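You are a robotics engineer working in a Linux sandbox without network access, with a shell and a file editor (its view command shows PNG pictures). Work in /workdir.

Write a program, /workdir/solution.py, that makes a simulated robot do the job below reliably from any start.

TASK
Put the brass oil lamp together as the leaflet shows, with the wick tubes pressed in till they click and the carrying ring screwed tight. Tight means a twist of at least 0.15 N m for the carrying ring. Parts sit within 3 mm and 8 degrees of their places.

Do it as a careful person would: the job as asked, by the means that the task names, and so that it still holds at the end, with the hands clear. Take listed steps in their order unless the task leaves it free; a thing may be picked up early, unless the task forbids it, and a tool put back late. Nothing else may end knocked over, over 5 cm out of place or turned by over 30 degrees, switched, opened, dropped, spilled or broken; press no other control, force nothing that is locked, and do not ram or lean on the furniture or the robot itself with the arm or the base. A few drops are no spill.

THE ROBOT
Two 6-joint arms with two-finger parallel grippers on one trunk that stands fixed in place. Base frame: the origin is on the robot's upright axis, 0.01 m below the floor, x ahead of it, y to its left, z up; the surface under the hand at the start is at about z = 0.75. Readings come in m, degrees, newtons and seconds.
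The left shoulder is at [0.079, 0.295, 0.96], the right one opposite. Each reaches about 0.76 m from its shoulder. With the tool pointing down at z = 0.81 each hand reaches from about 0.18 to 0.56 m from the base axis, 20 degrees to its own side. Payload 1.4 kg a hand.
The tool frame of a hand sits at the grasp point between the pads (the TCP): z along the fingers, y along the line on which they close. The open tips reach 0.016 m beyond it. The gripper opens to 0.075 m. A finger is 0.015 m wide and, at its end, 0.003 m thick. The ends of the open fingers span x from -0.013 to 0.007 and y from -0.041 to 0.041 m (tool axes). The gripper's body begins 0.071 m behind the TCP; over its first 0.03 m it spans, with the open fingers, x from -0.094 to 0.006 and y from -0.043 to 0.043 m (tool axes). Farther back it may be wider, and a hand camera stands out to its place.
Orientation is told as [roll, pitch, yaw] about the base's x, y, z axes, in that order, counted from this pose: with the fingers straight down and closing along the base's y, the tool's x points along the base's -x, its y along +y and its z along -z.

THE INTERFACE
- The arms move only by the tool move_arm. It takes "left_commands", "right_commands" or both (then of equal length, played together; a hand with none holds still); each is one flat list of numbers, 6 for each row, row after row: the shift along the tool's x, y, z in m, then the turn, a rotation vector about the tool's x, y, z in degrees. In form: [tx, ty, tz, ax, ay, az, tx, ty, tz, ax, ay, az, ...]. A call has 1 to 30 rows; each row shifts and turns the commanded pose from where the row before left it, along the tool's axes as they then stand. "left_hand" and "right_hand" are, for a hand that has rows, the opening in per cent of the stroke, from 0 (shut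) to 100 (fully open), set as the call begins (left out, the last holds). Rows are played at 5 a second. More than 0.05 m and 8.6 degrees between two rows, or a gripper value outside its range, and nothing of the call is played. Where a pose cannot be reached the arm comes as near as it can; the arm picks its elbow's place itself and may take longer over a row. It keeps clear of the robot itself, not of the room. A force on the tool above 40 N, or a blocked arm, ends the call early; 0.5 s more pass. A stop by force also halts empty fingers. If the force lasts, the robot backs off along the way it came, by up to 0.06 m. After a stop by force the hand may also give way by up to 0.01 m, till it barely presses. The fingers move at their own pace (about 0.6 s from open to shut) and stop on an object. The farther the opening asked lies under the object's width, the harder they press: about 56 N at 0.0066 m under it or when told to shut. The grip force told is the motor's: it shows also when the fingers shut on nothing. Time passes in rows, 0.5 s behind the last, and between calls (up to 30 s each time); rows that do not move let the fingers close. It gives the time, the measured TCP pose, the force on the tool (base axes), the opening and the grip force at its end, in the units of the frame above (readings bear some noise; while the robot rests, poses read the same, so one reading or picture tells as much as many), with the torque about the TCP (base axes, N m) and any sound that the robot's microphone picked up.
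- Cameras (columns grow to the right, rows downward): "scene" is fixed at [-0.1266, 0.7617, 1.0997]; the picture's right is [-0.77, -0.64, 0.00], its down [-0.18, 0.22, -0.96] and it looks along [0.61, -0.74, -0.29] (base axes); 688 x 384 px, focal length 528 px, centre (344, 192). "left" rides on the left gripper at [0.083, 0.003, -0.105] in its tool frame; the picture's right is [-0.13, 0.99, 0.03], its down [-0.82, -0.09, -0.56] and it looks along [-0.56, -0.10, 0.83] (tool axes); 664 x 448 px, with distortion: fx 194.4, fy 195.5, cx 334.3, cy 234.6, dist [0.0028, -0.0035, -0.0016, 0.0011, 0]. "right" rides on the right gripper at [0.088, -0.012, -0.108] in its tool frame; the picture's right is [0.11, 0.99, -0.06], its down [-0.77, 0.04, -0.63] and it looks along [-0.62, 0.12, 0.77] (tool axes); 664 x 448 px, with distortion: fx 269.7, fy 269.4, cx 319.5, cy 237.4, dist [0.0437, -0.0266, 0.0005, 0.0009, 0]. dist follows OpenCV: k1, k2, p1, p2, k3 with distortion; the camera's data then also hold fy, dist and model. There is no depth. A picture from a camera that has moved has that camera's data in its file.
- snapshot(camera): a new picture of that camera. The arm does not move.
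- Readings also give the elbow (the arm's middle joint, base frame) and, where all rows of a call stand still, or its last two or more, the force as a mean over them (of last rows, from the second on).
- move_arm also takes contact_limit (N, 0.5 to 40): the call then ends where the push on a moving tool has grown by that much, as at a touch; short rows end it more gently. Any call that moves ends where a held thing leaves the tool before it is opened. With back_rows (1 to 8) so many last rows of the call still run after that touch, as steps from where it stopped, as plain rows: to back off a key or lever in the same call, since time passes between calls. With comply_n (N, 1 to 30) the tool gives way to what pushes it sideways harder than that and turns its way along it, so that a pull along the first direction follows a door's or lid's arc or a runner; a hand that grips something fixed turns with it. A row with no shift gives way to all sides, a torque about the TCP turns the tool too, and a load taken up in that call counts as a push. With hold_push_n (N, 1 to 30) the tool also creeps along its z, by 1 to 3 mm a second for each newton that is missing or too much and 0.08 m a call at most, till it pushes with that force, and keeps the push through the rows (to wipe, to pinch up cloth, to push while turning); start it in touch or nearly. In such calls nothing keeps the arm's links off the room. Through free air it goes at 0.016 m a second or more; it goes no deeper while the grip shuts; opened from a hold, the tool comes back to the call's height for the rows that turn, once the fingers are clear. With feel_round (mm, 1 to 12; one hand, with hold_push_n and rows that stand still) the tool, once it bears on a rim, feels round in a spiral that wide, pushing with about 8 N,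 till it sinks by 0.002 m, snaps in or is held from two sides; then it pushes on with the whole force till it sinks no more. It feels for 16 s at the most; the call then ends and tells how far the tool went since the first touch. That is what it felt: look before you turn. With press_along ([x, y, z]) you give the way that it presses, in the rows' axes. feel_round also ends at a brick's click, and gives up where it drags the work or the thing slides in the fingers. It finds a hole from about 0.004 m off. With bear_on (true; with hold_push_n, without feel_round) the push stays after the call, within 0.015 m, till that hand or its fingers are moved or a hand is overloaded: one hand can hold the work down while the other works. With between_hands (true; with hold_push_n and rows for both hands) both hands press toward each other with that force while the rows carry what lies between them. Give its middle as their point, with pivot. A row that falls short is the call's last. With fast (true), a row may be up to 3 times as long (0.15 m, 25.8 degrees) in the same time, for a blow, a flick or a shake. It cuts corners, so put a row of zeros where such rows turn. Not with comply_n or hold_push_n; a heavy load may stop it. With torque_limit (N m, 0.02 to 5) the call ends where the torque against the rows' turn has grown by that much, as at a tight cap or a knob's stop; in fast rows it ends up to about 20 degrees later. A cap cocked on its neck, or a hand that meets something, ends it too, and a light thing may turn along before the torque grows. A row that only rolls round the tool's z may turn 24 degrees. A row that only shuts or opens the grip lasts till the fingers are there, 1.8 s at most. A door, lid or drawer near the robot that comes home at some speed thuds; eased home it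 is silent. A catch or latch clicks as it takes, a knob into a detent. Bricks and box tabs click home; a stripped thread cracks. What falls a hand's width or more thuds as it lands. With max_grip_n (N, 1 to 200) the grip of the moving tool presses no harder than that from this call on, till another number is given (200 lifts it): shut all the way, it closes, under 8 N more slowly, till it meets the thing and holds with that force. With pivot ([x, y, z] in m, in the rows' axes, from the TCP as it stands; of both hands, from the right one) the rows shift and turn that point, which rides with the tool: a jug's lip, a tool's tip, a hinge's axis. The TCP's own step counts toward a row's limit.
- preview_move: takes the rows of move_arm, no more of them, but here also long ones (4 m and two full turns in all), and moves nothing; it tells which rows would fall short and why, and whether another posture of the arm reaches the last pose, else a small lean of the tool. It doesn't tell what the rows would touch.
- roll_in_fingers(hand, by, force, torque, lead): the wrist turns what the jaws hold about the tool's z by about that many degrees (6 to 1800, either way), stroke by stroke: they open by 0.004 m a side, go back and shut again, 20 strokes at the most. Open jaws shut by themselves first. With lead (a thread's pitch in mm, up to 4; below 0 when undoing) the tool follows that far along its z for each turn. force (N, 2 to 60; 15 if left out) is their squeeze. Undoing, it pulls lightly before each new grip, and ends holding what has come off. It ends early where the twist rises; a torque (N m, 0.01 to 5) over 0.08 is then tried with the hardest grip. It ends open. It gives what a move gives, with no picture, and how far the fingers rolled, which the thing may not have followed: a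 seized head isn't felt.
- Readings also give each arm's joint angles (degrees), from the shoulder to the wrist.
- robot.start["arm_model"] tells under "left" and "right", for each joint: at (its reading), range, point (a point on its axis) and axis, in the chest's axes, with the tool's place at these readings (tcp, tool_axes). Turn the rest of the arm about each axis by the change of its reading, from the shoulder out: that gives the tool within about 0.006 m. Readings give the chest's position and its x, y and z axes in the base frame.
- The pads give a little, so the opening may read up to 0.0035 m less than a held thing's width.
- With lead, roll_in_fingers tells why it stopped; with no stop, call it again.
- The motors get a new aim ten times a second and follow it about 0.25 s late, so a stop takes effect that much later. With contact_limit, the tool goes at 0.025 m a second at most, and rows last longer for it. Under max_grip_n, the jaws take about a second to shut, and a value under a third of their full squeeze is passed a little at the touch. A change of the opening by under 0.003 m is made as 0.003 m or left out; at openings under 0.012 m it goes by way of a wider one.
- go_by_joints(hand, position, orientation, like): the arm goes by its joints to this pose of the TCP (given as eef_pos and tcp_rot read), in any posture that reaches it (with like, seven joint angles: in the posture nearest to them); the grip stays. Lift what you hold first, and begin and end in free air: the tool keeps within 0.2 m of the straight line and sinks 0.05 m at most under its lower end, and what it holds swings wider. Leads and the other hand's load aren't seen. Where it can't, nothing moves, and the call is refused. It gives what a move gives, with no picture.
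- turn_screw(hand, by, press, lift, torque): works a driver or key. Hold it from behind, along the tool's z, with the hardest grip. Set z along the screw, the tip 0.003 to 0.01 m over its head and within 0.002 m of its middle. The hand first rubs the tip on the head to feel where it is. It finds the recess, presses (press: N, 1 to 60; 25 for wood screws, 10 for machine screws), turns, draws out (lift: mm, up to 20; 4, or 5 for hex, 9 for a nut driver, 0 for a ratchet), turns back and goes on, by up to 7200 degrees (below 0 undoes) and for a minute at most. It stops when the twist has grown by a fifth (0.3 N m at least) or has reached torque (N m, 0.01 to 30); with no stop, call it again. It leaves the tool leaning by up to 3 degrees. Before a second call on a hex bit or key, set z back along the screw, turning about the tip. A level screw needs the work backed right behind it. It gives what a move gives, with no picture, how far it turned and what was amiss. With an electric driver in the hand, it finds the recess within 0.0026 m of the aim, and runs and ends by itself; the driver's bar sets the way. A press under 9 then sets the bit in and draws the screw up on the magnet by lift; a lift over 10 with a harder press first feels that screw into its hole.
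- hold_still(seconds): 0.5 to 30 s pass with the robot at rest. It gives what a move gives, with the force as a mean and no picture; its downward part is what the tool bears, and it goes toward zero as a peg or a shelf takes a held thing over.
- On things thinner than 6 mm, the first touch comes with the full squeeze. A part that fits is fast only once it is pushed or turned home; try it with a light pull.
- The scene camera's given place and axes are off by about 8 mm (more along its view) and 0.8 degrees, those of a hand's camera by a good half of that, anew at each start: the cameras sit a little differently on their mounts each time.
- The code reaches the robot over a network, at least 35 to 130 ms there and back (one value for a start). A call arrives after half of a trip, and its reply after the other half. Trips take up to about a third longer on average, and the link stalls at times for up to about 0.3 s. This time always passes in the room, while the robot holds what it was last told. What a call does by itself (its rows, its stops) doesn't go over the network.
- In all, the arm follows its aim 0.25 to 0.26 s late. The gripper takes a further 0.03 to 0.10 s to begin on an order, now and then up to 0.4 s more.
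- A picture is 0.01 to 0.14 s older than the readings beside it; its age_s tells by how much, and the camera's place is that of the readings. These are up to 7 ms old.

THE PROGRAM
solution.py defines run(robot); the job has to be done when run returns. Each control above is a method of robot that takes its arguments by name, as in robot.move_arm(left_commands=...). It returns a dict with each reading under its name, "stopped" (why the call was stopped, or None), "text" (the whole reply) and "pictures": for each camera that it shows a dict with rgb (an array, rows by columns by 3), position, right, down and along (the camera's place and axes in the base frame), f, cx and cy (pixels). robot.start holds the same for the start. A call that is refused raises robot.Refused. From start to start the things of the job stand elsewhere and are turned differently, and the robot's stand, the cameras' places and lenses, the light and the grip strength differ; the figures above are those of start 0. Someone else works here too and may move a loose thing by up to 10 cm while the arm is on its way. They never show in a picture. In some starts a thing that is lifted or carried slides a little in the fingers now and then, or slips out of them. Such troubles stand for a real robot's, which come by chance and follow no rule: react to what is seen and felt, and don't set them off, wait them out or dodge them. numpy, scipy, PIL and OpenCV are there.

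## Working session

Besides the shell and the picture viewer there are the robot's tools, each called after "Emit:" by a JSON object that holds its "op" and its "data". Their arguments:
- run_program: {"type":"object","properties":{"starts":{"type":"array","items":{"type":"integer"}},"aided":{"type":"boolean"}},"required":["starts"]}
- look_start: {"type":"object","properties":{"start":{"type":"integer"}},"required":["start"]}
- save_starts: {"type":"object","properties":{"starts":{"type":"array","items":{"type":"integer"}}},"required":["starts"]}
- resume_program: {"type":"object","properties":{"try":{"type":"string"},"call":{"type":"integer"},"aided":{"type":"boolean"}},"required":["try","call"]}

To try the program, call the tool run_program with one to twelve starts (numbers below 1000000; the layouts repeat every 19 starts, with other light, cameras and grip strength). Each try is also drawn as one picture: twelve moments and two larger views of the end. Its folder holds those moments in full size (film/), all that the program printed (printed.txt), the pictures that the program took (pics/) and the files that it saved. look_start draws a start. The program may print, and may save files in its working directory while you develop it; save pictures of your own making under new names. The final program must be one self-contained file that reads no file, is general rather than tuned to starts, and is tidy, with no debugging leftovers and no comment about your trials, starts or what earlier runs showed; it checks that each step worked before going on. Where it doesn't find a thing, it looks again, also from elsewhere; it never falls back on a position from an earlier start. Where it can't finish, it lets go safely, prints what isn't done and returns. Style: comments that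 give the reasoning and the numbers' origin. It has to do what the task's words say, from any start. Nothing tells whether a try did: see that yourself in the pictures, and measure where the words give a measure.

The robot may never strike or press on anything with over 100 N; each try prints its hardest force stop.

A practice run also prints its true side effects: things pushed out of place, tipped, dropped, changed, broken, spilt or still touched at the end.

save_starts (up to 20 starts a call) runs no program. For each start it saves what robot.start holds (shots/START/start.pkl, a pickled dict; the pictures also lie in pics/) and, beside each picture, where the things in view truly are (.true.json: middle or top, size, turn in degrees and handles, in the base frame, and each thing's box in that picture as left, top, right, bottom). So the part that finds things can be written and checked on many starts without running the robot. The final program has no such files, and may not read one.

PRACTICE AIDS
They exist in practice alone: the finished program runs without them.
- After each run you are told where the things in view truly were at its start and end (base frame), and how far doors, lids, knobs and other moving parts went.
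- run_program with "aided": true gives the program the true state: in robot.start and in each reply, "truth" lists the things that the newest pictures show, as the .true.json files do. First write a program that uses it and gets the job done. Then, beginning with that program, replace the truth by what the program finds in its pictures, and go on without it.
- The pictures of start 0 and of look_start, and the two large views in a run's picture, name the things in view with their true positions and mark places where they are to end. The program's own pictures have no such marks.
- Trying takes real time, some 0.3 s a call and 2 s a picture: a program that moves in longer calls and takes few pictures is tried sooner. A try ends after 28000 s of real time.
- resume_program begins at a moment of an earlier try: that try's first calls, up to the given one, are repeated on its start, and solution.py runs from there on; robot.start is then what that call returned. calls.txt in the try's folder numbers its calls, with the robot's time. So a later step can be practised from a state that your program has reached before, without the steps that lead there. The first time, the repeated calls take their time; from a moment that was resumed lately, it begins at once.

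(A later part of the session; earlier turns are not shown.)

```bash
cd /workdir; cat src/70_handling.py
```

```text
# ---------------------------------------------------------------- handling

class Handling(Stock):
    """Takes parts up and sets them down."""

    def space_at(self, arm, thing, **changes):
        """An arm's room for taking a part."""
        space = self.space(arm, other=PARK, **changes)
        space.floor = min(thing.lowest, self.table.z + 0.003)
        return space

    def plan(self, thing, site, fine=False):
        grips = [best_grip(thing, site, self.space_at(arm, thing), self.space(arm, [thing], other=PARK), fine)
                 for arm in ([site.arm] if site.arm else self.arms)
                 if norm(thing.middle[:2] - arm.root[:2]) < 0.74 + thing.shape.radius]
        grip = min(filter(None, grips), key=lambda grip: grip.cost, default=None)
        log('plan', thing.kind, thing.middle.round(3), round(deg(np.arccos(.99999 * thing.T[2, 2]))), grip and (grip.arm.name, round(float(grip.cost), 2), grip.hold.spot, round(deg(np.arctan2(-grip.tool[2, 0], -grip.tool[2, 2]))), site.goals[grip.goal][:3, 3].round(3), round(deg(np.arccos(.99999 * site.goals[grip.goal][2, 2])))))
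        return grip

    def within_reach(self, thing, bearable, **changes):
        """Whether a hand could take a part at a bearable cost if the table were changed so."""
        return any(picking(self.space_at(arm, thing, **changes), thing, hold, *grips_on(thing, hold)).min(initial=99) < bearable
                   for hold in HOLDS[thing.kind] if hold.cost < bearable for arm in self.arms)

    def reach(self, arm, tool, opening=None):
        self.travel(arm, arm.joints_for(tool), opening)

    def in_dish(self, thing):
        return thing.kind == "cap" and thing.lowest > self.table.z + 0.001 and any(
            part.kind == "dish" and norm((part.middle - thing.middle)[:2]) < 0.05 for part in self.parts)

    def refit(self, thing, views):
        """Corrects a loose part's pose. If the last view does not bear it out, it is sought anew."""
        if self.in_dish(thing):
            return
        before = thing.middle   #dev
        lying = abs(thing.T[2, 2]) < 0.997
        play = freedom(0.003, 0.002, 0.05 if lying else 0.005, 0.08 * (lying or thing.kind in FOLD))
        outlines = fit(views, [([thing], play)], self.parts)[0][0]
        log('refit', thing.kind, ((thing.middle - before) / MM).round(1), np.round([likeness([o]) for o in outlines], 2))
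        show(views, [thing])
        if likeness(outlines) < 0.25 or len(outlines[-1].support) > 15 and likeness(outlines[-1:]) < 0.15:
            self.lose(thing)
            raise Failed(f"the {thing.kind} is no longer where it was")

    def examine(self, thing):
        views = self.close_ups(thing.middle, viewing_distance(thing.shape.radius), 2, thing)
        self.refit(thing, views)
        return views

    def arrive(self, arm, tool, depth):
        """Brings the open fingers round something, to within a millimetre or two."""
        aside = apply(inv(tool), arm.tool[:3, 3])
        if norm(aside[1]) > 0.003:   # in line first, lest a finger land on it
            arm.glide(tool @ pose(aside * (1, 0, 1)))
        for bearable in (2.2, 2.6, 3, 4):
            arm.glide(tool)
            if norm(arm.tool[:3, 3] - tool[:3, 3]) > 0.012:
                break
            arm.trim(Z * depth, apply(tool, Z * depth), 1.3 * MM, 1.3 * MM, 4)
            miss = apply(arm.tool, Z * depth) - apply(tool, Z * depth)
            log('  arrived', (miss / MM).round(1), (aside / MM).round(1))
            if norm(miss) < bearable * MM:
                return
            arm.glide(tool @ pose(-0.025 * Z))
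        raise Failed("the fingers do not get to their place")

    def take(self, thing, grip, views):
        arm, hold = grip.arm, grip.hold
        self.park(self.rig.other(arm))
        self.reach(arm, thing.T @ grip.tool @ pose(-0.04 * Z), opening_for(hold))
        view = self.look(arm)
        if self.part("foot") in self.doubted:
            raise Failed("the foot is not where it was")
        self.refit(thing, views + [view])
        self.arrive(arm, thing.T @ grip.tool, hold.depth * MM)
        arm.close(hold.squeeze)
        log('  closed', arm.opening, (step_between(thing.T @ grip.tool, arm.tool) / MM).round(1))
        if abs(arm.opening / MM - hold.width * thing.scale) > min(4, 0.7 * hold.width):
            if thing.kind != "foot":
                self.lose(thing)
            raise Failed(f"the fingers missed the {thing.kind}")
        thing.in_hand, thing.home, arm.held = squeezed(thing, hold, inv(thing.T) @ arm.tool), thing.T, thing
        if thing.kind == "shield" and thing.T[2, 2] > 0.95:
            self.draw_out(arm, thing)
        if thing.kind != "foot":
            self.lift(arm, thing.home[2, 3] + 0.04 - thing.T[2, 3])
        thing.lifted = arm.q

    def draw_out(self, arm, shield):
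        """Draws a shield just out of its rack. The rack is light and may bind on the tang, which
        then does not show; it is put down again, and the fingers ease off for a moment."""
        start = arm.tool
        for _ in range(4):
            arm.glide(shifted(start, 0.02 * Z))
            tang = brassiness(self.look(arm), [shield.at(0, 0, z) for z in range(-2, 4)])
            log('  tang', tang)
            if tang > 0.35:
                return
            arm.glide(start)
            arm.follow([arm.q], 2, opening=0.012)
            arm.close(arm.squeeze)
            start = arm.tool
            shield.in_hand = inv(start) @ shield.home
        raise Failed("the shield sticks in its rack")

    def lift(self, arm, height):
        """Goes up; at the end of its reach the arm has to draw in as well, and high up to lean."""
        inward = -heading(azimuth(arm.tool[:3, 3] - arm.root))
        goals = [nudged(arm.tool, height * np.r_[Z + share * inward, lean * np.cross(Z, inward)])
                 for share, lean in ((0, 0), (0.3, 0), (0.8, 0), (0, 3), (0, 6))]
        goal = next((goal for goal in goals if arm.line(goal) is not None), goals[0])
        arm.glide(goal)
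        if arm.held:
            arm.weigh(goal)

    def release(self, arm, back=0.04):
        arm.held = None
        arm.follow([arm.q], 1, opening=arm.opening + LET_GO)
        goals = [arm.tool @ pose(-back * Z) @ spin(Y, lean) for lean in (0, -0.1, 0.1, -0.25, 0.25)]
        arm.glide(next((goal for goal in goals if arm.line(goal) is not None), goals[0]), rest=0)

    def room(self, without):
        """For each cell of the table, how far it is from anything that stands there, or from the edge."""
        free = (self.table.heights == 0) & (self.table.margin > 0)
        for part in self.parts:
            if part not in without:
                free[self.table.cell(part.surface)] = False
        return ndimage.distance_transform_edt(free) * self.table.CELL

    def handy(self, thing, site=None):
        """Poses on free table from which an arm can well take a part on to its site: at a middling
        distance, and turned to the arm as it will be there; or else lying with its top away from it."""
        rests = rad([rest for rest in RESTS[thing.kind] if rest or thing.kind != "shield"])
        T = spin(X, rests * np.sign(thing.T[2, 1] + 0.1)) @ pose(-thing.shape.middle)
        if thing.kind not in FOLD:
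            T = T @ spin(Z, np.sign(thing.T[2, 1] + 0.1) * np.pi / 2 - azimuth(thing.T[2]))
        T[:, 2, 3] += self.table.z - apply(T, thing.shape.corners)[..., 2].min(1)
        spots = grid(np.arange(0.25, 0.6, 0.025), np.arange(-0.55, 0.56, 0.025), [0], compass(24))
        goals = (pose(spots[:, :3]) @ spin(Z, spots[:, 3]) @ T[:, None]).reshape(-1, 4, 4)
        outline = apply(goals, picked(thinned(thing.shape.surface, 0.012), 40))
        lane = cKDTree(self.lane[:, :2]).query(self.table.spots)[0].reshape(self.table.heights.shape)
        room = np.minimum(self.room([thing]), lane - 0.09)[self.table.cell(outline)].min(1)
        goals, room = goals[room > 0.015], room[room > 0.015]
        spots, lying, costs = apply(goals, thing.shape.middle), goals[:, 2, 2] < 0.9, []
        for arm in self.arms:
            line, askew = (spots - arm.root)[:, :2], 0
            if site and thing.kind in FOLD:
                goal = site.goals[np.argmin(site.costs)]
                wanted = azimuth(goal[:3, 0]) - azimuth(goal[:3, 3] - arm.root)
                askew = wrap(azimuth(goals[:, :3, 0]) - azimuth(line) - wanted, 2 * np.pi / FOLD[thing.kind])
            askew = np.where(lying, wrap(azimuth(goals[:, :3, 2]) - azimuth(line)), askew)
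            costs.append(((norm(line, axis=1) - np.where(lying, 0.33, 0.42)) / 0.07) ** 2 + (askew / 0.8) ** 2)
        crowded = (np.maximum(0, 0.05 - room) / 0.02) ** 2 + (np.maximum(0, 0.33 - spots[:, 0]) / 0.05) ** 2
        way = norm(spots - thing.middle, axis=1)
        return Site(goals, np.min(costs, 0) + crowded + way / 0.25 + 2 * (way < 0.04) + 5 * (T[0, 2, 2] - goals[:, 2, 2]), 0)

    def set_down(self, arm, goal):
        thing = arm.held
        above = shifted(goal, 0.02 * Z) @ inv(thing.in_hand)
        self.reach(arm, above)
        arm.weigh(above)
        arm.glide(shifted(above, -0.0215 * Z), 0.006)
        thing.T = shifted(goal, (thing.middle - apply(goal, thing.shape.middle)) * (1, 1, 0))
        self.release(arm)

    def slide(self, arm, goal):
        """The foot weighs more than a hand may bear, so it stays on the table. Friction leaves it
        short of the hand's aim; the second stroke aims as much beyond the goal."""
        foot = arm.held
        tool = goal @ inv(foot.in_hand)
        arm.glide(tool, 0.006)
        log('  slid', (step_between(goal, foot.T) / MM).round(), arm.force)
        arm.glide(shifted(tool, (tool - arm.tool)[:3, 3] * (1, 1, 0)), 0.006)
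        log('  slid', (step_between(goal, foot.T) / MM).round(), arm.force)
        foot.T = shifted(goal, (arm.tool - tool)[:3, 3] * (1, 1, 0))
        self.release(arm)

    def move(self, thing, site, views):
        """Puts a part elsewhere on the table."""
        grip = self.plan(thing, site) or self.plan(thing, site, fine=True)
        if not grip:
            self.unblock(thing)
            raise Failed(f"there is no way to get hold of the {thing.kind}")
        self.take(thing, grip, views)
        (self.slide if thing.kind == "foot" else self.set_down)(grip.arm, site.goals[grip.goal])

    def unblock(self, thing):
        """Moves a neighbour that bars the way to a part; else pushes the part itself, and seeks it anew."""
        others = [part for part in self.loose() if part is not thing and part.kind != "foot"]
        others.sort(key=lambda part: norm(part.middle - thing.middle))
        for other in [] if self.within_reach(thing, 15) else others[:4]:
            if self.within_reach(thing, 15, without=[other]) and self.within_reach(other, 7):
                views = self.examine(other)
                return self.move(other, self.handy(other), views)
        if thing.kind != "foot":
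            with contextlib.suppress(Failed):
                self.nudge(thing)
            self.lose(thing)

    def nudge(self, thing):
        """Pushes a part some way toward free table with the closed fingertips."""
        way, tips = 0.035, 0.014 * Z
        toward, lean, push = grid(compass(16), rad([0, 20, 40]), compass(16) + np.random.rand()).T
        surface, push = thing.surface, heading(push)
        middle = surface[np.argmin(norm(surface - thing.middle, axis=1))] if thing.kind == "arm" else thing.middle
        middle = np.r_[middle[:2], max(middle[2] - 0.002, self.table.z + 0.005)]
        behind = (middle - surface) @ push.T * (np.abs((surface - middle) @ cross(push, Z).T) < 0.012)
        tools = hand_pose(middle - push * (behind.max(0)[:, None] + 0.012), toward, lean) @ pose(-tips)
        room = self.room([thing])[self.table.cell(picked(surface, 40) + way * push[:, None])]
        costs = 3 * norm(middle + way * push - (0.4, 0, middle[2]), axis=1) - 20 * np.minimum(room, 0.03).mean(1)
        ends, totals = shifted(tools, (way + 0.008) * push), []
        above, away = shifted(tools, 0.04 * Z), shifted(ends, 0.04 * Z - 0.01 * push)
        for arm in self.arms:
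            total = comfort(self.space(arm, other=PARK), tools, 10 * costs, 0.002, above, above, 400)
            totals.append(comfort(self.space(arm, [thing], other=PARK), ends, total, 0.002, tools, away, 200))
        k, n = np.unravel_index(np.argmin(totals), np.shape(totals))
        log('nudge', np.min(totals), push[n], deg(lean[n]))
        if np.isfinite(totals[k][n]):
            self.park(self.arms[1 - k])
            self.reach(self.arms[k], above[n], 0.002)
            for tool in (tools[n], ends[n], away[n]):
                self.arms[k].glide(tool, 0.006)

    def fetch(self, kind, site):
        """Takes up a part of this kind with a grip that suits the site, if need be after laying it
        better. Returns the arm that holds it."""
        things = [part for part in self.loose() if part.kind == kind]
        if not things:
            raise Failed(f"no {kind} is to be found")
        grips = [self.plan(thing, site) for thing in things] if len(things) > 1 else [None]
        thing = things[np.argmin([grip.cost if grip else np.inf for grip in grips])]
        for bearable in (7, 12, np.inf, np.inf):
            views = self.examine(thing)
            grip = self.plan(thing, site)
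            if grip and grip.cost < bearable:
                self.take(thing, grip, views)
                return grip.arm
            self.move(thing, self.handy(thing, site), views)
        raise Failed(f"there is no way to bring the {kind} to its place")
```

```bash
cd /workdir; cat src/65_grips.py src/45_space.py src/25_solids.py
```

```text
# ------------------------------------------------------------------- grips

ROUND, SIDES, FLAT, ENDS = X + Y, X, Y, Z   # the axes of a part along which fingers can close

# A place to hold a part by: its middle and width (mm), the kind of faces, how far beyond the TCP it
# is to lie (mm), the best lean of the fingers from the part's axis, the squeeze (N), a cost, and
# how far toward the fingers' slanted edge it is to lie (mm).
Hold = namedtuple("Hold", "spot width faces depth lean squeeze cost aside", defaults=[0, 0])
HOLDS = {
    "foot": [Hold((0, 0, 105), 7.7, ROUND, 0, 66, 56)],
    "baluster": [Hold((0, 0, 43), 27, ROUND, 8, 60, 30), Hold((0, 0, 43), 26, ROUND, 13, 60, 30, 3),
                 Hold((0, 0, 19), 34, ROUND, 10, 60, 30, 2)],
    "dish": [Hold((0, 0, 15), 20.8, ROUND, 11, 48, 30), Hold((0, 0, 17), 20.8, ROUND, 13, 48, 30, 3)],
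    "ball": [Hold((0, 0, 11), 27.8, ROUND, 10, 44, 25), Hold((0, 0, 14), 27.8, ROUND, 14, 44, 25, 3),
             Hold((0, 0, 16.5), 26, ROUND, 15, 44, 25, 9)],
    "font": [Hold((0, 0, 22), 56, ROUND, 8, 35, 40)],
    "tube": [Hold((0, 0, 15.5), 15.5, ROUND, 12, 76, 30), Hold((0, 0, 16), 32, ENDS, 12, 90, 15, 6)],
    "cap": [Hold((0, 0, 9), 15, ROUND, 12, 25, 15), Hold((0, 0, 11), 15, ROUND, 14, 25, 15, 3)],
    "lid": [Hold((0, 0, 17), 17.6, ROUND, 11, 30, 25), Hold((0, 0, 19), 17.6, ROUND, 13, 30, 25, 3),
            Hold((0, 0, 1.5), 47, ROUND, 10, 30, 40, 8)],
    "arm": [Hold((0, 0, 35), 19.6, ROUND, 9, 30, 40), Hold((0, 0, 40), 19.6, ROUND, 14, 20, 40, 2.5),
            Hold((ARM_END, 0, 10), 14, FLAT, 11, 45, 56, 8), Hold((-ARM_END, 0, 10), 14, FLAT, 11, 45, 56, 8)],
    "ring": [Hold((0, 0, 35), 6.4, FLAT, 4, 20, 25, 0, 6), Hold((0, 0, 9), 18, ROUND, 12, 45, 30, 5),
             Hold((0, 0, 35), 37.4, SIDES, 14, 45, 30, 8)],
    "shield": [Hold((0, 0, 50), 2.2, FLAT, 2, 25, 25, 0, 4), Hold((0, 0, 15), 18, SIDES, 13.5, 76, 40, 4, 5),
               Hold((0, 0, 45), 49.4, SIDES, 14, -40, 40, 4.9, -4)],
}

# Where a part is to go: its possible poses with their costs, and how far above them it is when it
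# begins to go in. mouth is the height on the part of what goes in first, rod that of the rod's top.
# arm, if given, is the only one that will do.
Site = namedtuple("Site", "goals costs rise mouth rod arm", defaults=[0.0, 0.0, None])
# One way to do it: the tool's pose in the part's frame, and the number of the goal.
Grip = namedtuple("Grip", "arm hold tool goal cost")

LET_GO = 0.011   # how much the fingers open to let a part go


def opening_for(hold):
    return float(np.clip((hold.width + 16) * MM, 0.028, STROKE))


def grips_on(thing, hold, fine=False):
    """Poses of the tool in a part's frame, and what speaks against each."""
    along = azimuth(thing.T[:3, 0 if abs(thing.T[2, 2]) > 0.9 else 2])
    rolls = [0, -30, 30, -90, 90] + [-12, 12, -22, 22, -38, 38, -55, 55] * fine
    toward, lean, roll = grid(along + compass(24 + 24 * fine), rad(np.arange(-32, 81, 4 - 2.5 * fine)), rad(rolls)).T
    tools = inv(thing.T) @ hand_pose(thing.at(*hold.spot), toward, lean, roll) @ pose(MM * (X * hold.aside - Z * hold.depth))
    askew = np.arccos(np.clip(norm(tools[:, :3, 1] * hold.faces, axis=1), 0, 1))
    lean = np.arctan2(-tools[:, 2, 0], -tools[:, 2, 2])
    costs = hold.cost + askew / 0.08 + np.minimum(3, ((lean - rad(hold.lean)) / 0.35) ** 2)
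    return tools[askew < 0.62], costs[askew < 0.62]


def squeezed(thing, hold, tool):
    """A part's pose in the hand, once the fingers have centred it and turned its faces to theirs."""
    T = inv(tool)
    spot = apply(T, np.multiply(hold.spot, MM * thing.scale))
    return shifted(turned(T, swing(T[:3, :3] @ unit(tool[:3, 1] * hold.faces), Y), spot), -spot[1] * Y)


def comfort(space, tools, costs, opening, before, after, count):
    """Adds to costs that of bringing the tool to each pose from the like one in before, and on toward
    that in after; inf where it cannot be. Only so many of the most promising are looked at."""
    arm, total = space.arm, np.full(len(tools), np.inf)
    T = np.stack([tools, (3 * tools + before) / 4, before, after], 1)
    q = arm.inverse(T[:, :3]) - arm.errors[0]
    aloft = apply(tools, np.vstack([PALM.lumps[0], CAMERA.lumps[1]]))[..., 2].min(1) > space.floor
    rough = np.where(aloft & (arm.leeway(q).min(1) > -0.15), costs + strain(arm, q).max(1), np.inf)
    order = np.argsort(rough)[:min(count, np.isfinite(rough).sum())]
    for some in np.array_split(order, len(order) // 30 + 1):
        q = arm.joints_for(T[some], 3)
        within = arm.leeway(q[:, :3]).min(1) > 0.03
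        some, q = some[within], np.where(np.isnan(q), q[:, :1], q)[within]
        gaps = space.clearance(q, opening, 0.008)
        tight = ((0.008 - gaps) / 0.018).sum(1) + np.where(gaps.min(1) < 0.5 * MM, np.inf, 0)
        total[some] = costs[some] + tight + strain(arm, q[:, :3]).max(1) + 0.5 * np.cos(q[:, 0, 4]) ** 2
    return total


def picking(space, thing, hold, tools, costs):
    tools = thing.T @ tools
    return comfort(space, tools, costs, opening_for(hold), tools @ pose(-0.04 * Z), shifted(tools, 0.04 * Z),
                   400 + len(tools) // 10)


def headroom(in_hand):
    """How far the rod can come through a held part before it nears the palm."""
    return PALM.first_hit(in_hand[:3, 3], apply(in_hand, [Z]), 0.007)[0]


def placing(space, site, width, in_hand):
    """The cost of bringing a held part to each goal of a site."""
    drop = max(0, site.rod - headroom(in_hand))
    tools = site.goals @ inv(in_hand)
    costs = site.costs + (drop / 0.02) ** 2 + np.zeros(len(tools))
    if site.rise:   # the hand's own camera should see the part go in, and its body not stand in the other's way
        eyes, mouths = apply(tools, space.arm.mount[:3, 3]), apply(site.goals, Z * site.mouth)
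        sight = mouths + Z * site.rise + np.linspace(0.15, 0.9, 15)[:, None, None] * (eyes - mouths)
        between = (tools[:, :3, 2] * heading(azimuth(mouths - space.arm.rig.other(space.arm).root))).sum(1)
        costs += 2.5 * (space.distance(sight, 0.01).min(0) < 0.006) + (np.maximum(0, between - 0.3) / 0.3) ** 2
    above, tools = shifted(tools, Z * (site.rise + 0.022)), shifted(tools, Z * drop)
    return comfort(space, tools, costs, width + LET_GO, above, tools @ pose(-0.04 * Z), 80)


def best_grip(thing, site, here, there, fine):
    """The cheapest grip for one arm, given its room at the part's place and at the site; or None."""
    best = Grip(None, None, None, None, np.inf)
    for hold in HOLDS[thing.kind]:
        if hold.cost < best.cost and (hold.cost < 5 or site.rise == 0):   # makeshift holds are for the table only
            tools, costs = grips_on(thing, hold, fine)
            if thing.kind == "ring" and site.rise:   # at this lean the wrist stands over it, and can turn it
                costs[np.abs(tools[:, 2, 0] + np.sin(rad(hold.lean))) > 0.1] = np.inf
            costs = picking(here, thing, hold, tools, costs)
            tried = set()
            for k in itertools.takewhile(lambda k: costs[k] < best.cost and len(tried) < 80, np.argsort(costs)):
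                in_hand = squeezed(thing, hold, tools[k])
                way = tuple(np.round(in_hand[:3, [0, 2] if thing.kind in FOLD else 2].ravel() * 16))
                if way not in tried:
                    tried.add(way)
                    total = costs[k] + placing(there, site, hold.width * MM, in_hand)
                    if total.min() < best.cost:
                        best = Grip(here.arm, hold, tools[k], np.argmin(total), total.min())
    return best if best.arm else None
# ---------------------------------------------------------------- planning

class Space:
    """The room that one arm has, with its present load, among points and over the table."""

    ROOMY = 0.025   # kept in travel: a moving arm cuts corners by up to 15 mm
    APART = 0.018   # the robot stops an arm that comes within about 0.03 m of the other

    def __init__(self, arm, points, floor, load, other_postures):
        self.arm, self.floor = arm, floor
        self.tree = cKDTree(points, balanced_tree=False)
        self.load = np.zeros((0, 4)) if load is None else np.c_[load, np.full(len(load), MM)]
        other = arm.rig.other(arm)
        centres, radii = other.balls(other_postures, hand_balls(other.opening))
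        shell = unit(np.delete(grid(*[(-1, 0, 1)] * 3), 13, 0))
        self.other = cKDTree((centres[..., None, :] + radii[:, None, None] * shell).reshape(-1, 3))

    def distance(self, points, limit):
        return np.minimum(self.tree.query(points, distance_upper_bound=limit)[0],
                          self.other.query(points, distance_upper_bound=limit + self.APART)[0] - self.APART)

    def clearance(self, q, opening=None, enough=ROOMY):
        """The least gap at each of these postures; gaps over enough are not told apart. In travel,
        height counts for a third, which keeps the hand over any part that is not yet known."""
        hand = np.vstack([hand_balls(self.arm.opening if opening is None else opening), self.load])
        centres, radii = self.arm.balls(q, hand)
        gaps = np.empty(centres.shape[:-1])
        for kind in (radii < 0.008, radii >= 0.008):
            gaps[..., kind] = self.distance(centres[..., kind, :], radii[kind].max() + enough)
        height = (centres[..., 2] - radii - self.floor) / (3 if enough == self.ROOMY else 1)
        return np.minimum(np.minimum(gaps - radii, height).min(-1), enough)

    def passable(self, start, goal, opening):
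        """Whether a sweep is free. Where an end is tight, the gap has to grow away from it."""
        count = 2 * len(self.arm.sweep(start, goal)) + 1
        shares = (1 - np.cos(np.linspace(0, np.pi, count))) / 2
        path = start + np.outer(shares, goal - start)
        if self.clearance(path[count // 6::count // 3], opening, 0.002).min() <= 0:
            return False
        gaps, way = self.clearance(path, opening), 0.015 * (count - 5) * shares
        ends, ways = gaps[[[0], [-1]]], np.array([way, way[::-1]])
        wanted = np.minimum(ends + 0.4 * ways, np.maximum(ends, 0.004) + 0.12 * ways).min(0)
        return np.all(gaps >= np.minimum(0.8 * self.ROOMY, wanted - 0.2 * np.abs(wanted)))

    def stopovers(self, goal, opening, scatter):
        """Free postures that a route may lead through: raised ones, and some scattered round its ends."""
        start = self.arm.q
        lifts = [(0, -a, b, a - b - c, 0, 0) for a, b, c in
                 ((.12, 0, 0), (.25, -.05, 0), (.3, .3, 0), (.4, -.2, .3), (.7, .3, .1), (.7, -.1, .5), (0, -.4, .3))]
        nodes = [start + share * (goal - start) + lift for share in (0, 0.5, 1) for lift in lifts]
        nodes += [end + scatter * np.random.randn(6) for end in (start, goal) for _ in range(60) if scatter]
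        nodes = np.clip(nodes, np.maximum(self.arm.low + 0.03, [-9, -0.6, 0.5, -9, -9, -9]), self.arm.high - 0.03)
        return nodes[self.clearance(nodes, opening) >= 0.8 * self.ROOMY]

    def route(self, goal, opening, scatter):
        """The postures through which to sweep to a goal; None if it is blocked."""
        nodes = np.vstack([self.arm.q, goal, self.stopovers(goal, opening, scatter), PARK])
        lengths = norm((nodes[:, None] - nodes) * JOINT_COST, axis=2) + 0.05
        free = set()
        for _ in range(3 * len(nodes)):
            total, before = sparse.csgraph.dijkstra(lengths, indices=0, return_predecessors=True)
            if np.isinf(total[1]):
                break
            chain = [1]
            while chain[0]:
                chain.insert(0, before[chain[0]])
            for a, b in zip(chain, chain[1:]):
                if (a, b) not in free and not self.passable(nodes[a], nodes[b], opening):
                    lengths[a, b] = np.inf
                    break
                free.add((a, b))
            else:
                return nodes[chain]
        return None

    def paced(self, path, opening):
        """Spreads a path over more rows where it is tight, since a slow arm keeps to it better."""
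        fine = np.linspace(np.vstack([self.arm.q, path[:-1]]), path, 5, axis=1)[:, 1:].reshape(-1, 6)
        rows = np.cumsum(0.2 * self.ROOMY / np.clip(self.clearance(fine, opening), 0.2 * self.ROOMY, 0.8 * self.ROOMY))
        marks = np.linspace(0, rows[-1], round(rows[-1]) + 1)[1:]
        return np.transpose([np.interp(marks, rows, joint) for joint in fine.T])

    def travel(self, goal, opening=None, scatter=0):
        """Goes to a posture, and sets the fingers at whichever end has more room for them.
        Tells whether there was a way."""
        arm = self.arm
        under_way = max(opening or arm.opening, arm.opening,
                        key=lambda width: self.clearance(np.array([arm.q, goal]), width).min().round(3))
        stops = self.route(goal, under_way, scatter)
        if stops is None:
            return False
        path = self.paced(np.vstack([arm.sweep(a, b) for a, b in zip(stops, stops[1:])]), under_way)
        waiting = [arm.q] * 3 * int(under_way < arm.opening - 0.005 and self.clearance(arm.q) < 0.8 * self.ROOMY)
        arm.anchor()
        arm.follow(np.vstack(waiting + [path]), 2, opening=opening if opening == under_way else None)
        if opening and abs(opening - under_way) > 0.002:
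            arm.follow([arm.q], 1, opening=opening)
        return True
# ------------------------------------------------------------------ solids

class Solid:
    """A body made of convex lumps, each given by its corners."""

    def __init__(self, lumps):
        self.lumps = [np.asarray(lump, float) for lump in lumps]
        ends, sides, planes = [], [], []
        for lump in self.lumps:
            hull = ConvexHull(lump)
            face, corner = np.nonzero(hull.neighbors > np.arange(hull.nsimplex)[:, None])
            normals = hull.equations[np.c_[face, hull.neighbors[face, corner]], :3]
            bent = (normals[:, 0] * normals[:, 1]).sum(1) < 1 - 1e-7
            ends.append(lump[hull.simplices[face[:, None], (corner[:, None] + [1, 2]) % 3]][bent])
            sides.append(normals[bent])
            planes.append(np.unique(hull.equations.round(7), axis=0))
        self.ends, self.sides, self.planes = (np.concatenate(a) for a in (ends, sides, planes))
        self.first = np.cumsum([0] + [len(p) for p in planes[:-1]])
        self.corners = np.vstack(self.lumps)
        self.middle = (self.corners.min(0) + self.corners.max(0)) / 2
        self.radius = norm(self.corners - self.middle, axis=1).max()

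    def depth(self, points):
        """How deep points lie in the solid; below zero outside."""
        return -np.maximum.reduceat(points @ self.planes[:, :3].T + self.planes[:, 3], self.first, -1).min(-1)

    def first_hit(self, eye, points, skin=0.0):
        """Where rays from the eye (0) through points (1) enter the solid; inf if they pass it.
        The solid counts as thicker by skin."""
        hit = np.full(len(points), np.inf)
        near = norm(cross(unit(points - eye), self.middle - eye), axis=1) < self.radius + abs(skin)
        slope = np.float32((points[near] - eye) @ self.planes[:, :3].T + 1e-12)
        at = np.float32(skin - self.planes[:, :3] @ eye - self.planes[:, 3]) / slope
        enter = np.maximum.reduceat(np.where(slope < 0, at, 0), self.first, 1)
        leave = np.minimum.reduceat(np.where(slope > 0, at, np.inf), self.first, 1)
        hit[near] = np.where(enter < leave, enter, np.inf).min(1)
        return hit

    def edges(self, eye, spacing):
        """Points on the rims and sharp creases that face the eye, hidden or not: their places,
        the edges' directions, the outward directions, and which of them are on rims."""
        facing = np.einsum("nka,na->nk", self.sides, eye - self.ends[:, 0]) > 0
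        rim = facing[:, 0] != facing[:, 1]
        chosen = np.flatnonzero(rim | facing.all(1) & ((self.sides[:, 0] * self.sides[:, 1]).sum(1) < 0.5))
        along = self.ends[chosen, 1] - self.ends[chosen, 0]
        length = norm(cross(along, unit(eye - self.ends[chosen, 0])), axis=1) + 1e-9
        marks = np.arange(spacing / 2, length.sum(), spacing)
        k = np.searchsorted(length.cumsum(), marks)
        points = self.ends[chosen[k], 1] - along[k] * ((length.cumsum()[k] - marks) / length[k])[:, None]
        return points, unit(along[k]), unit(self.sides[chosen[k]].sum(1)), rim[chosen[k]]

    def surface(self):
        return thinned(np.vstack([face_points(lump) for lump in self.lumps]), 0.003)

    @functools.cache
    def layer(self, gap):
        """Points that lie about this far off its faces, or under them."""
        points = np.vstack([p + gap * unit(p - p.mean(0)) for p in map(face_points, self.lumps)])
        return points[self.depth(points) < -gap / 2] if gap > 0 else points


def face_points(lump):
    """Points about 3 mm apart on a lump's faces."""
    triangles = lump[ConvexHull(lump).simplices]
    count = min(150, int(norm(triangles - np.roll(triangles, 1, 1), axis=2).max() / 0.002) + 2)
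    shares = grid(np.arange(count + 1), np.arange(count + 1)) / count
    shares = np.c_[shares, 1 - shares.sum(1)][shares.sum(1) <= 1]
    return thinned(np.vstack([lump, (shares @ triangles).reshape(-1, 3)]), 0.003)


def thinned(points, spacing):
    cells = np.int64(np.floor(points / spacing)) @ [1, 2 ** 20, 2 ** 40]
    return points[np.unique(cells, return_index=True)[1]]


def picked(points, count):
    return points[np.linspace(0, len(points) - 1, count).astype(int)]


def lathed(*profile):
    """A lump turned about z from pairs of radius and height (mm)."""
    radii, heights = np.reshape(profile, (-1, 2)).T
    circle = heading(compass(4 * int(3 + np.sqrt(radii.max()))))
    return (radii[:, None, None] * circle + heights[:, None, None] * Z).reshape(-1, 3) * MM


def block(xs, ys, zs):
    return grid(xs, ys, zs) * MM


# The gripper in tool axes (mm), measured in the other hand's pictures. A finger is a wedge:
# at each z it spans from its slanted back edge to x = 6, and has this thickness.
FINGER_Z, FINGER_BACK, FINGER_THICK = np.array(
    [(-66, -94, 25), (-53, -94, 24), (-33, -57, 15.5), (-10, -29, 6.5), (16, -5, 3)], float).T
FINGER = Solid([np.vstack([block((FINGER_BACK[i], 6), (0, FINGER_THICK[i]), [FINGER_Z[i]]) for i in (k, k + 1)])
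                for k in range(4)])
FINGERS = FINGER, Solid([lump * (1, -1, 1) for lump in FINGER.lumps])
PALM = Solid([block((-94, 6), (-43, 43), (-65, -87)), lathed(29, -87, 29, -200) - 0.044 * X])
CAMERA = Solid([block((-20, 88), (-5, 5), (-118, -128)), block((74, 102), (-12, 12), (-107, -135))])
# The plate that bears the arms (in pieces, as a camera sees only some of it) and the shoulders, in the base frame.
STAND = Solid([block((90, 166), (y, y + 86), (750, 860)) for y in range(-430, 430, 86)]
              + [lathed(50, 860, 50, 1000) + (0.079, y, 0) for y in (-0.295, 0.295)])


def hand_solids(tool, opening):
    return [(FINGERS[0], tool @ pose(Y * opening / 2)), (FINGERS[1], tool @ pose(-Y * opening / 2)), (PALM, tool)]


def hand_balls(opening):
    """Balls (x, y, z, radius) that fill the hand, for keeping it clear of things."""
    finger = []
    for z in (14.5, 11, 7, 3, -2, -8, -14, -22, -32, -44, -56):
        r = np.interp(z, FINGER_Z, FINGER_THICK) / 2
        back = np.interp(z, FINGER_Z, FINGER_BACK) + r
        finger += [(x, 500 * opening + r, z, r) for x in np.linspace(back, 6 - r, int(-back / (2 + r)) + 2)]
    finger = np.array(finger)
    return MM * np.vstack([finger, finger * (1, -1, 1, 1),
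                           grid(np.linspace(-85, -3, 5), np.linspace(-34, 34, 5), [-77], [12]),
                           grid([-44], [0], [-110, -140, -175], [32]),
                           grid(np.arange(-5, 70, 10), [0], [-123], [7]), [(88, 0, -121, 17), (-85, 0, -98, 18)]])
```

```bash
cd /workdir; cat src/53_table.py src/60_bench.py src/62_stock.py
```

```text
# ------------------------------------------------------------------- table

def learn_table_colours(views):
    """Each camera's colour of the table, which fills most of the space before the robot."""
    spots = grid(np.arange(0.36, 0.56, 0.01), np.arange(-0.45, 0.45, 0.01), [0.75])
    for arm in dict.fromkeys(view.arm for view in views):
        colours = []
        for view in (v for v in views if v.arm is arm):
            pixels = view.project(spots)
            pixels = pixels[view.inside(pixels) & (sample(np.uint8(view.own_hand(6)), pixels) == 0)]
            colours.append(sample(view.rgb, pixels))
        arm.table_colour = np.median(np.vstack(colours), 0)
    for view in views:
        view.classify()


class Table:
    """The table top, and how high anything other than the lamp's parts stands on it."""

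    CELL = 0.005
    XS, YS = np.arange(0.1, 0.95, CELL), np.arange(-0.85, 0.85, CELL)   # as far as the arms reach
    TALL = 0.1

    def __init__(self, views):
        masks = {view: np.dstack([view.bare, np.uint8(~view.own_hand(6))]) for view in views}
        self.spots = grid(self.XS, self.YS)
        # At the top's height the views agree best on where its edges are (things on it add 5 mm).
        heights = np.arange(0.71, 0.781, 0.005)
        votes = [self.votes(masks, np.c_[self.spots[::7], np.full(len(self.spots[::7]), z)]) for z in heights]
        self.z = heights[np.argmin([np.sum(bare * (seen - bare) / (seen + 1)) for bare, seen in votes])] - 0.005
        self.carve(masks)

    @staticmethod
    def votes(masks, points):
        """How many views show bare table at each point, and how many show the point at all."""
        bare, seen = np.zeros((2, len(points)))
        for view, mask in masks.items():
            pixels = view.project(points)
            inside = view.inside(pixels)
            value, free = sample(mask, pixels[inside]).T
            bare[inside] += free * value / 255
            seen[inside] += free
        return bare, seen

    def carve(self, masks):
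        """A spot is taken up from the table to the height at which the table shows behind it."""
        heights, taken = np.zeros(len(self.spots)), np.arange(len(self.spots))
        for height in np.arange(0.002, self.TALL + 0.004, 0.004):
            bare, seen = self.votes(masks, np.c_[self.spots[taken], np.full(len(taken), self.z + height)])
            taken = taken[bare < 0.6 + 0.1 * seen]
            heights[taken] = height + 0.002
        heights = heights.reshape(len(self.XS), -1)
        labels, _ = ndimage.label(ndimage.binary_opening(heights == 0, iterations=3))
        bare = np.argwhere(labels == np.argmax(np.bincount(labels[labels > 0])))
        corners = cv2.boxPoints(cv2.minAreaRect(np.float32(bare[:, ::-1])))
        top = cv2.fillConvexPoly(np.zeros(heights.shape, np.uint8), np.int32(corners.round()), 1)
        top = ndimage.binary_erosion(top, iterations=1)
        tall = ndimage.binary_opening(heights >= self.TALL, iterations=3) | ~top
        self.margin = ndimage.distance_transform_edt(~tall) * self.CELL
        # The only tall thing on the table is the leaflet, which leans back by 30 degrees.
        heights[tall] = np.minimum(0.28, 0.02 + 2 * ndimage.distance_transform_edt(tall) * self.CELL)[tall]
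        # Beyond the far and side edges there may be walls; between table and robot there is air.
        near = np.vstack([corners, [(self.cell((0, y))[1], 0) for y in (-0.6, 0.6)]])
        room = cv2.fillConvexPoly(np.zeros(heights.shape, np.uint8), cv2.convexHull(np.int32(near)), 1)
        heights[~top] = np.where(ndimage.binary_dilation(room, iterations=2), 0, 0.2)[~top]
        heights[top & ~tall & ~ndimage.binary_erosion(top, iterations=4)] = 0   # the edge's own blur
        # The table never shows behind the middle of something wide: that is a board, 22 mm high with its pegs.
        wide = ndimage.distance_transform_edt((heights > 0) & ~tall) * self.CELL > 0.035
        wide = ndimage.binary_dilation(wide, iterations=9)
        self.heights = np.where(tall, heights, np.minimum(heights, np.where(wide, 0.022, 0.05)))

    def leave_out(self, part):
        """Takes a known part off the map. A holder is no more than 22 mm high beside a part on it."""
        gap = cKDTree(part.surface[:, :2]).query(self.spots, distance_upper_bound=0.05)[0].reshape(self.heights.shape)
        gap[self.margin == 0] = np.inf
        if part.lowest > self.z + 0.005:
            self.heights[(gap < 0.05) & (self.heights > 0.022)] = 0.022
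        self.heights[gap < 0.009] = 0

    @property
    def points(self):
        """Points on the tops and sides of what stands on the table."""
        heights, lowest = self.heights.ravel(), ndimage.minimum_filter(self.heights, 3).ravel()
        sides = [np.c_[self.spots, np.full(len(lowest), h)][(lowest < h) & (h < heights)]
                 for h in np.arange(0.005, 0.28, 0.006)]
        return np.vstack(sides + [np.c_[self.spots, heights][heights > 0]]) + self.z * Z

    def specks(self):
        """The places of small things that stand by themselves."""
        labels, _ = ndimage.label(ndimage.binary_dilation(self.heights > 0))
        spots = [self.spots[(labels == label).ravel() & (self.heights > 0.005).ravel()] for label in range(1, labels.max() + 1)]
        return [np.r_[s.mean(0), self.z + 0.008] for s in spots if 3 <= len(s) <= 80 and self.margin[self.cell(s)].min() > 0.01]

    def cell(self, points):
        cells = np.round((np.asarray(points)[..., :2] - (self.XS[0], self.YS[0])) / self.CELL)
        return tuple(np.moveaxis(np.int32(np.clip(cells, 0, (len(self.XS) - 1, len(self.YS) - 1))), -1, 0))

    def holds(self, points):
        return self.margin[self.cell(points)] > 0
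# ------------------------------------------------------------------- bench

# Postures (degrees) that turn every joint widely while the camera sweeps the table from high up.
SURVEY = rad([(-22, -21, 106, 81, 73, 3), (-26, 35, 51, 65, 64, -72), (-11, 33, 54, 78, 95, -74),
              (29, 38, 51, 84, 123, -62), (41, 30, 50, 78, 89, -57), (15, 19, 84, 76, 124, -80),
              (-8, -9, 122, 14, 113, -93), (27, 7, 97, 62, 133, -46), (59, -1, 116, 23, 136, -60),
              (65, -25, 110, 81, 123, 52), (33, 31, 57, 71, 72, 88), (48, 19, 74, 83, 124, 92),
              (9, -3, 110, 24, 62, 96), (-2, -8, 119, 45, 48, 79), (-34, 21, 76, 83, 55, 37)])
SIGHT = unit([-0.36, 0, 0.93])   # in tool axes: the middle of what the fingers leave free of the picture


def strain(arm, q):
    """How much postures are to be avoided: near a joint's end, a straight or folded elbow, a leaning
    back, and a hand turned so far sideways that two axes nearly meet and the calibration holds badly."""
    q = np.nan_to_num(q)
    spare = np.stack([arm.leeway(q) - 0.2, q[..., 2] - rad(50), rad(135) - q[..., 2], q[..., 1] + rad(25),
                      rad(70) - np.abs(q[..., 4] - np.pi / 2)], -1)
    return (np.minimum(spare, 0) ** 2).sum(-1) / 0.2 ** 2


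def viewing_distance(radius):
    """From this far, a thing fits into the picture between the open fingers."""
    return 0.155 + 1.3 * min(radius, 0.07)


class Bench:
    """What is known of the table and the parts on it, and the looking that keeps it true."""

    def __init__(self, rig):
        self.rig, self.arms = rig, rig.arms
        self.parts, self.lamp, self.doubted = [], [], []
        self.table, self.scale = None, 0.98

    def survey(self):
        views = []
        for arm in self.arms:
            raised = arm.q - np.eye(6)[1] * max(0.02, 1.02 - arm.tool[2, 3]) / 0.25   # over the rod, by the shoulder
            arm.follow(np.vstack([arm.sweep(arm.q, raised), arm.sweep(raised, PARK)]))
        for arm in self.arms:
            for q in [*SURVEY, PARK]:
                arm.follow(arm.sweep(arm.q, q), rest=3)
                views.append(self.rig.look(arm))
        self.rig.landmarks = Landmarks(views, True)
        dump(views, 'survey')
        checkpoint(self, 'cal')
        return views

    def level(self, views):
        """Tilts the frame so that the parts that rest on the table are equally high."""
        bases = np.array([[*part.middle[:2], part.lowest] for part in self.parts if part.kind not in ("shield", "ring")])
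        centre, weight = np.median(bases, 0), np.ones(len(bases))
        A, heights = np.c_[(bases - centre)[:, :2], weight], bases[:, 2] - centre[2]
        for width in (4, 3, 2, 1, 1):
            plane = np.linalg.solve(A.T * weight @ A + np.diag([0.01, 0.01, 0]), A.T * weight @ heights)
            weight = 1 / (1 + ((A @ plane - heights) / (width * MM)) ** 2) ** 2
        log('level', deg(plane[:2]), ((A @ plane - heights) / MM).round(1))
        level = turned(np.eye(4), swing(unit(np.r_[-plane[:2], 1]), Z), centre)
        for arm in self.arms:
            arm.level = level @ arm.level
        for view in views:
            view.T = level @ view.T
        for part in self.parts:
            part.T = shifted(part.T, apply(level, part.T[:3, 3]) - part.T[:3, 3])
        self.rig.landmarks.points = apply(level, self.rig.landmarks.points)
        self.table.z = centre[2] + plane[2]

    def part(self, kind):
        for part in self.parts:
            if part.kind == kind:
                return part
        raise Failed(f"no {kind} is to be found")

    def loose(self):
        return [part for part in self.parts if part not in self.lamp + [arm.held for arm in self.arms]]

    def space(self, arm, without=(), other=None, extra=()):
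        """An arm's room as it is; or without some parts, with the other arm in other postures, with extra things."""
        points = [self.table.points, STAND.surface + (0.015, 0, 0.012)]   # the robot keeps this far off its body
        points += [part.surface for part in (*self.parts, *extra) if part not in (arm.held, *without)]
        load = None if arm.held in (None, *without) else thinned(apply(arm.held.in_hand, arm.held.shape.surface), 0.008)
        return Space(arm, np.vstack(points), self.table.z, load, self.rig.other(arm).q if other is None else other)

    def travel(self, arm, q, opening=None):
        """If there is no other way, a held part may brush what is near it."""
        for without in ([], [arm.held]):
            space = self.space(arm, without)
            if np.isfinite(q).all() and any(space.travel(q, opening, scatter) for scatter in (0, 0.15, 0.3, 0.08, 0.5)):
                return
        raise Failed(f"no free way for the {arm.name} arm")

    def park(self, arm):
        """Takes an arm out of the way. A held part waits just over where it was taken, with not far to fall."""
        q = arm.held.lifted if arm.held else PARK
        if norm(arm.q - q) > 0.1:
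            self.travel(arm, q)

    def viewpoints(self, arm, point, distance, views, hiders, slant):
        """Postures from which to look at a point: first those that add most to the other views
        and whose slant from straight above it lies in the given range (degrees)."""
        toward, lean, roll, far = grid(compass(18), rad(range(-15, 76, 15)), rad(range(-100, 101, 50)), (1, 1.2, 1.5)).T
        eye = arm.camera_mount()[:3, 3]
        T = hand_pose(point, toward, lean, roll) @ pose(-eye - np.outer(far * distance, SIGHT))
        T = T[arm.leeway(arm.inverse(T)) > -0.1]
        q, eyes = arm.joints_for(T, 3), apply(T, eye)

        def knowledge(places):
            rays = (places - point) / distance
            square = (rays ** 2).sum(-1)[..., None, None]
            return (np.eye(3) - rays[..., None] * rays[..., None, :] / square) / square
        known = sum((knowledge(view.place) for view in views), 0.03 * np.eye(3))
        cost = strain(arm, q) + 0.8 * norm((q - arm.q) * JOINT_COST, axis=1) - np.log(np.linalg.det(known + knowledge(eyes)))
        slants = deg(np.arccos(unit(eyes - point)[:, 2]))
        cost += ((slants - np.clip(slants, *slant)) / 15) ** 2
        for view in views:
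            cost += 2 * (unit(eyes - point) @ unit(view.place - point) > 0.9)
        for solid, U in hiders:
            cost += 3 * (solid.first_hit(apply(inv(U), point), apply(inv(U), eyes), 2 * MM) < 1)
        order = np.argsort(cost)
        return q[order[arm.leeway(q[order]) > 0.05]]

    def face(self, space, point, distance, views, hiders, slant):
        """Brings a camera to the best viewpoint that it can get to; tells whether there was one."""
        for batch in np.array_split(self.viewpoints(space.arm, point, distance, views, hiders, slant), 12):
            free = batch[space.clearance(batch, STROKE) > 0.018] if len(batch) else []
            with contextlib.suppress(Failed):
                if any(space.travel(q, STROKE) for q in free[:3]):
                    return True
        return False

    def look(self, arm):
        """Takes a picture, and notes the parts in whose place it shows bare table."""
        view = self.rig.look(arm)
        bare = view.bare * ~view.own_hand(4)
        for part in self.loose() + self.lamp[:1]:
            pixels = view.project(part.core)
            share = np.mean(view.inside(pixels) * sample(bare, pixels)) / 255
            if part.kind == "foot" and share > 0.1:
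                self.trace(part, [view, self.rig.look(self.rig.other(arm))])
            elif share > 0.8 and norm(view.place - part.middle) < 0.45:
                log('doubted', part.kind, part.middle)
                self.doubted.append(part)
        return view

    def trace(self, foot, views):
        """Follows a foot that has been moved, at once, since its rod is in the arms' way."""
        shifts = grid(*[np.arange(-0.132, 0.133, 0.004)] * 2, [0])
        merit = sum(brassiness(view, foot.core + shifts[:, None]) for view in views) - 0.5 * norm(shifts, axis=1)
        shift = shifts[np.argmax(merit)]
        log('trace', shift, merit.max())
        if norm(shift) > 0.01:
            for part in self.lamp or [foot]:
                part.T = shifted(part.T, shift)
            self.doubted.append(foot)

    def close_ups(self, point, distance, count, subject=None, slant=48):
        """Views of a point from several sides, by the nearer of the empty hands."""
        arm, views = min(self.arms, key=lambda arm: (bool(arm.held), norm(arm.root - point))), []
        hiders = [(part.body, part.T) for part in self.parts if part is not subject] + [(STAND, np.eye(4))]
        hiders = [(solid, T) for solid, T in hiders if solid.depth(apply(inv(T), point)) < -3 * MM]
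        self.park(self.rig.other(arm))
        for _ in range(count):
            if self.face(self.space(arm), point, distance, views, hiders, (0, slant)):
                views.append(self.look(arm))
        if len(views) < 2:
            raise Failed("no room to look from")
        return views
# ------------------------------------------------------------------- stock

class Stock(Bench):
    """Finds the parts, and finds them again when they are no longer where they were."""

    trail = np.array([0.4, 0.0])   # where the search for what is missing begins
    vain_hunts = 0

    def missing(self):
        return list((Counter(PARTS) - Counter(part.kind for part in self.parts)).elements())

    def add(self, thing):
        if thing:
            log('found', thing.kind, thing.middle.round(3), round(thing.score, 2), 'z', round((thing.lowest - self.table.z) / MM, 1))
            self.parts.append(thing)
            self.table.leave_out(thing)
        return thing

    def lose(self, thing):
        self.parts.remove(thing)
        self.trail, self.vain_hunts = thing.middle, 0

    def evidence(self, views, centre, reach, height):
        centre = np.r_[centre[:2], self.table.z]
        return Evidence(views, centre - (*reach, 0.008), centre + (*reach, height), self.table.holds)

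    def take_stock(self, views):
        learn_table_colours(views)
        self.table = Table(views)
        evidence = self.evidence(views, (0.525, 0), (0.425, 0.85), 0.09)
        self.find_large(views, evidence, [], 0.2)
        self.level(views)
        barren = []
        self.look_closely(evidence, barren, [], self.table.specks())
        self.level([])
        self.look_into_dish(0.35)
        self.trail = barren[0].middle if barren else self.trail

    def find_large(self, views, evidence, fallen, least):
        for kind in self.missing():
            if kind not in SMALL:
                thing = self.add(find_part(views, evidence, [kind], self.parts, self.scale, self.table.z, fallen, least))
                if thing and kind == "foot":   # all parts share one size, which the largest tells best
                    fit(best_views(views, thing.middle, 14), [([thing], freedom(0.003, 0.003, 0.01, 0, 0.03))])
                    self.scale = thing.scale

    def look_closely(self, evidence, barren, fallen, specks=()):
        """Goes to wherever brass is left over, then to any other speck on the table.
        Places that turn out empty are added to barren."""
        def allowed(places):   # on the table or on something low, and not the leaflet's print
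            height, cell = places[..., 2] - self.table.z, self.table.cell(places)
            top = np.maximum(0.02 + self.table.heights[cell], 0.045 * bool(fallen))
            return (-0.003 < height) & (height < np.minimum(top, self.table.margin[cell]))

        while self.missing() and len(barren) < 30:
            evidence.explain(self.parts + barren)
            places = [p for p in specks if all(norm(p - t.middle) > t.shape.radius for t in self.parts + barren)]
            place = next((p for p in (evidence.densest(allowed), *places) if p is not None), None)
            if place is None:
                return
            count, size = len(self.parts), max(shape_of(kind, self.scale).radius for kind in self.missing())
            views = self.close_ups(place, viewing_distance(size), 4 if fallen else 3)
            near = self.evidence(views, place, (1.8 * size,) * 2, 0.08 if fallen else 0.06)
            self.find_large(views, near, fallen, 0.33)
            if set(self.missing()) & set(SMALL):
                thing = find_part(views, near, SMALL, self.parts, self.scale, self.table.z, fallen, 0.33)
                self.add(thing if thing and allowed(thing.middle) else None)
            if len(self.parts) == count:
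                barren.append(Thing("ball", pose(place - 0.014 * Z), 1.3))

    def look_into_dish(self, least):
        if "cap" in self.missing() and "dish" not in self.missing():
            dish = self.part("dish")
            views = self.close_ups(dish.middle, 0.21, 6, dish, 30)
            fit(views, [([dish], freedom(0.003, 0.002, 0.005))], self.parts)
            while "cap" in self.missing():
                merit, cap = search_dish(views, dish, "cap", [part for part in self.parts if part.kind in SMALL])
                cap.score = merit   #dev
                if not self.add(cap if merit > least else None):
                    return

    def hunt(self):
        """Looks for what is missing: round the place where it last was, then all over the table."""
        barren, places = [], grid((0.3, 0.55), np.linspace(-0.48, 0.48, 5))
        for place in [self.trail[:2], *places[np.argsort(norm(places - self.trail[:2], axis=1))]]:
            if not self.missing():
                return
            log('hunt', self.missing(), place)
            views = self.close_ups(np.r_[place, self.table.z], 0.28, 5)
            evidence = self.evidence(views, place, (0.2, 0.2), 0.09)
            fallen = [kind for kind in self.missing() if kind != "foot"]
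            self.find_large(views, evidence, fallen, 0.5)
            self.look_closely(evidence, barren, fallen)
        self.look_into_dish(0.3)
        self.vain_hunts += bool(self.missing())
```

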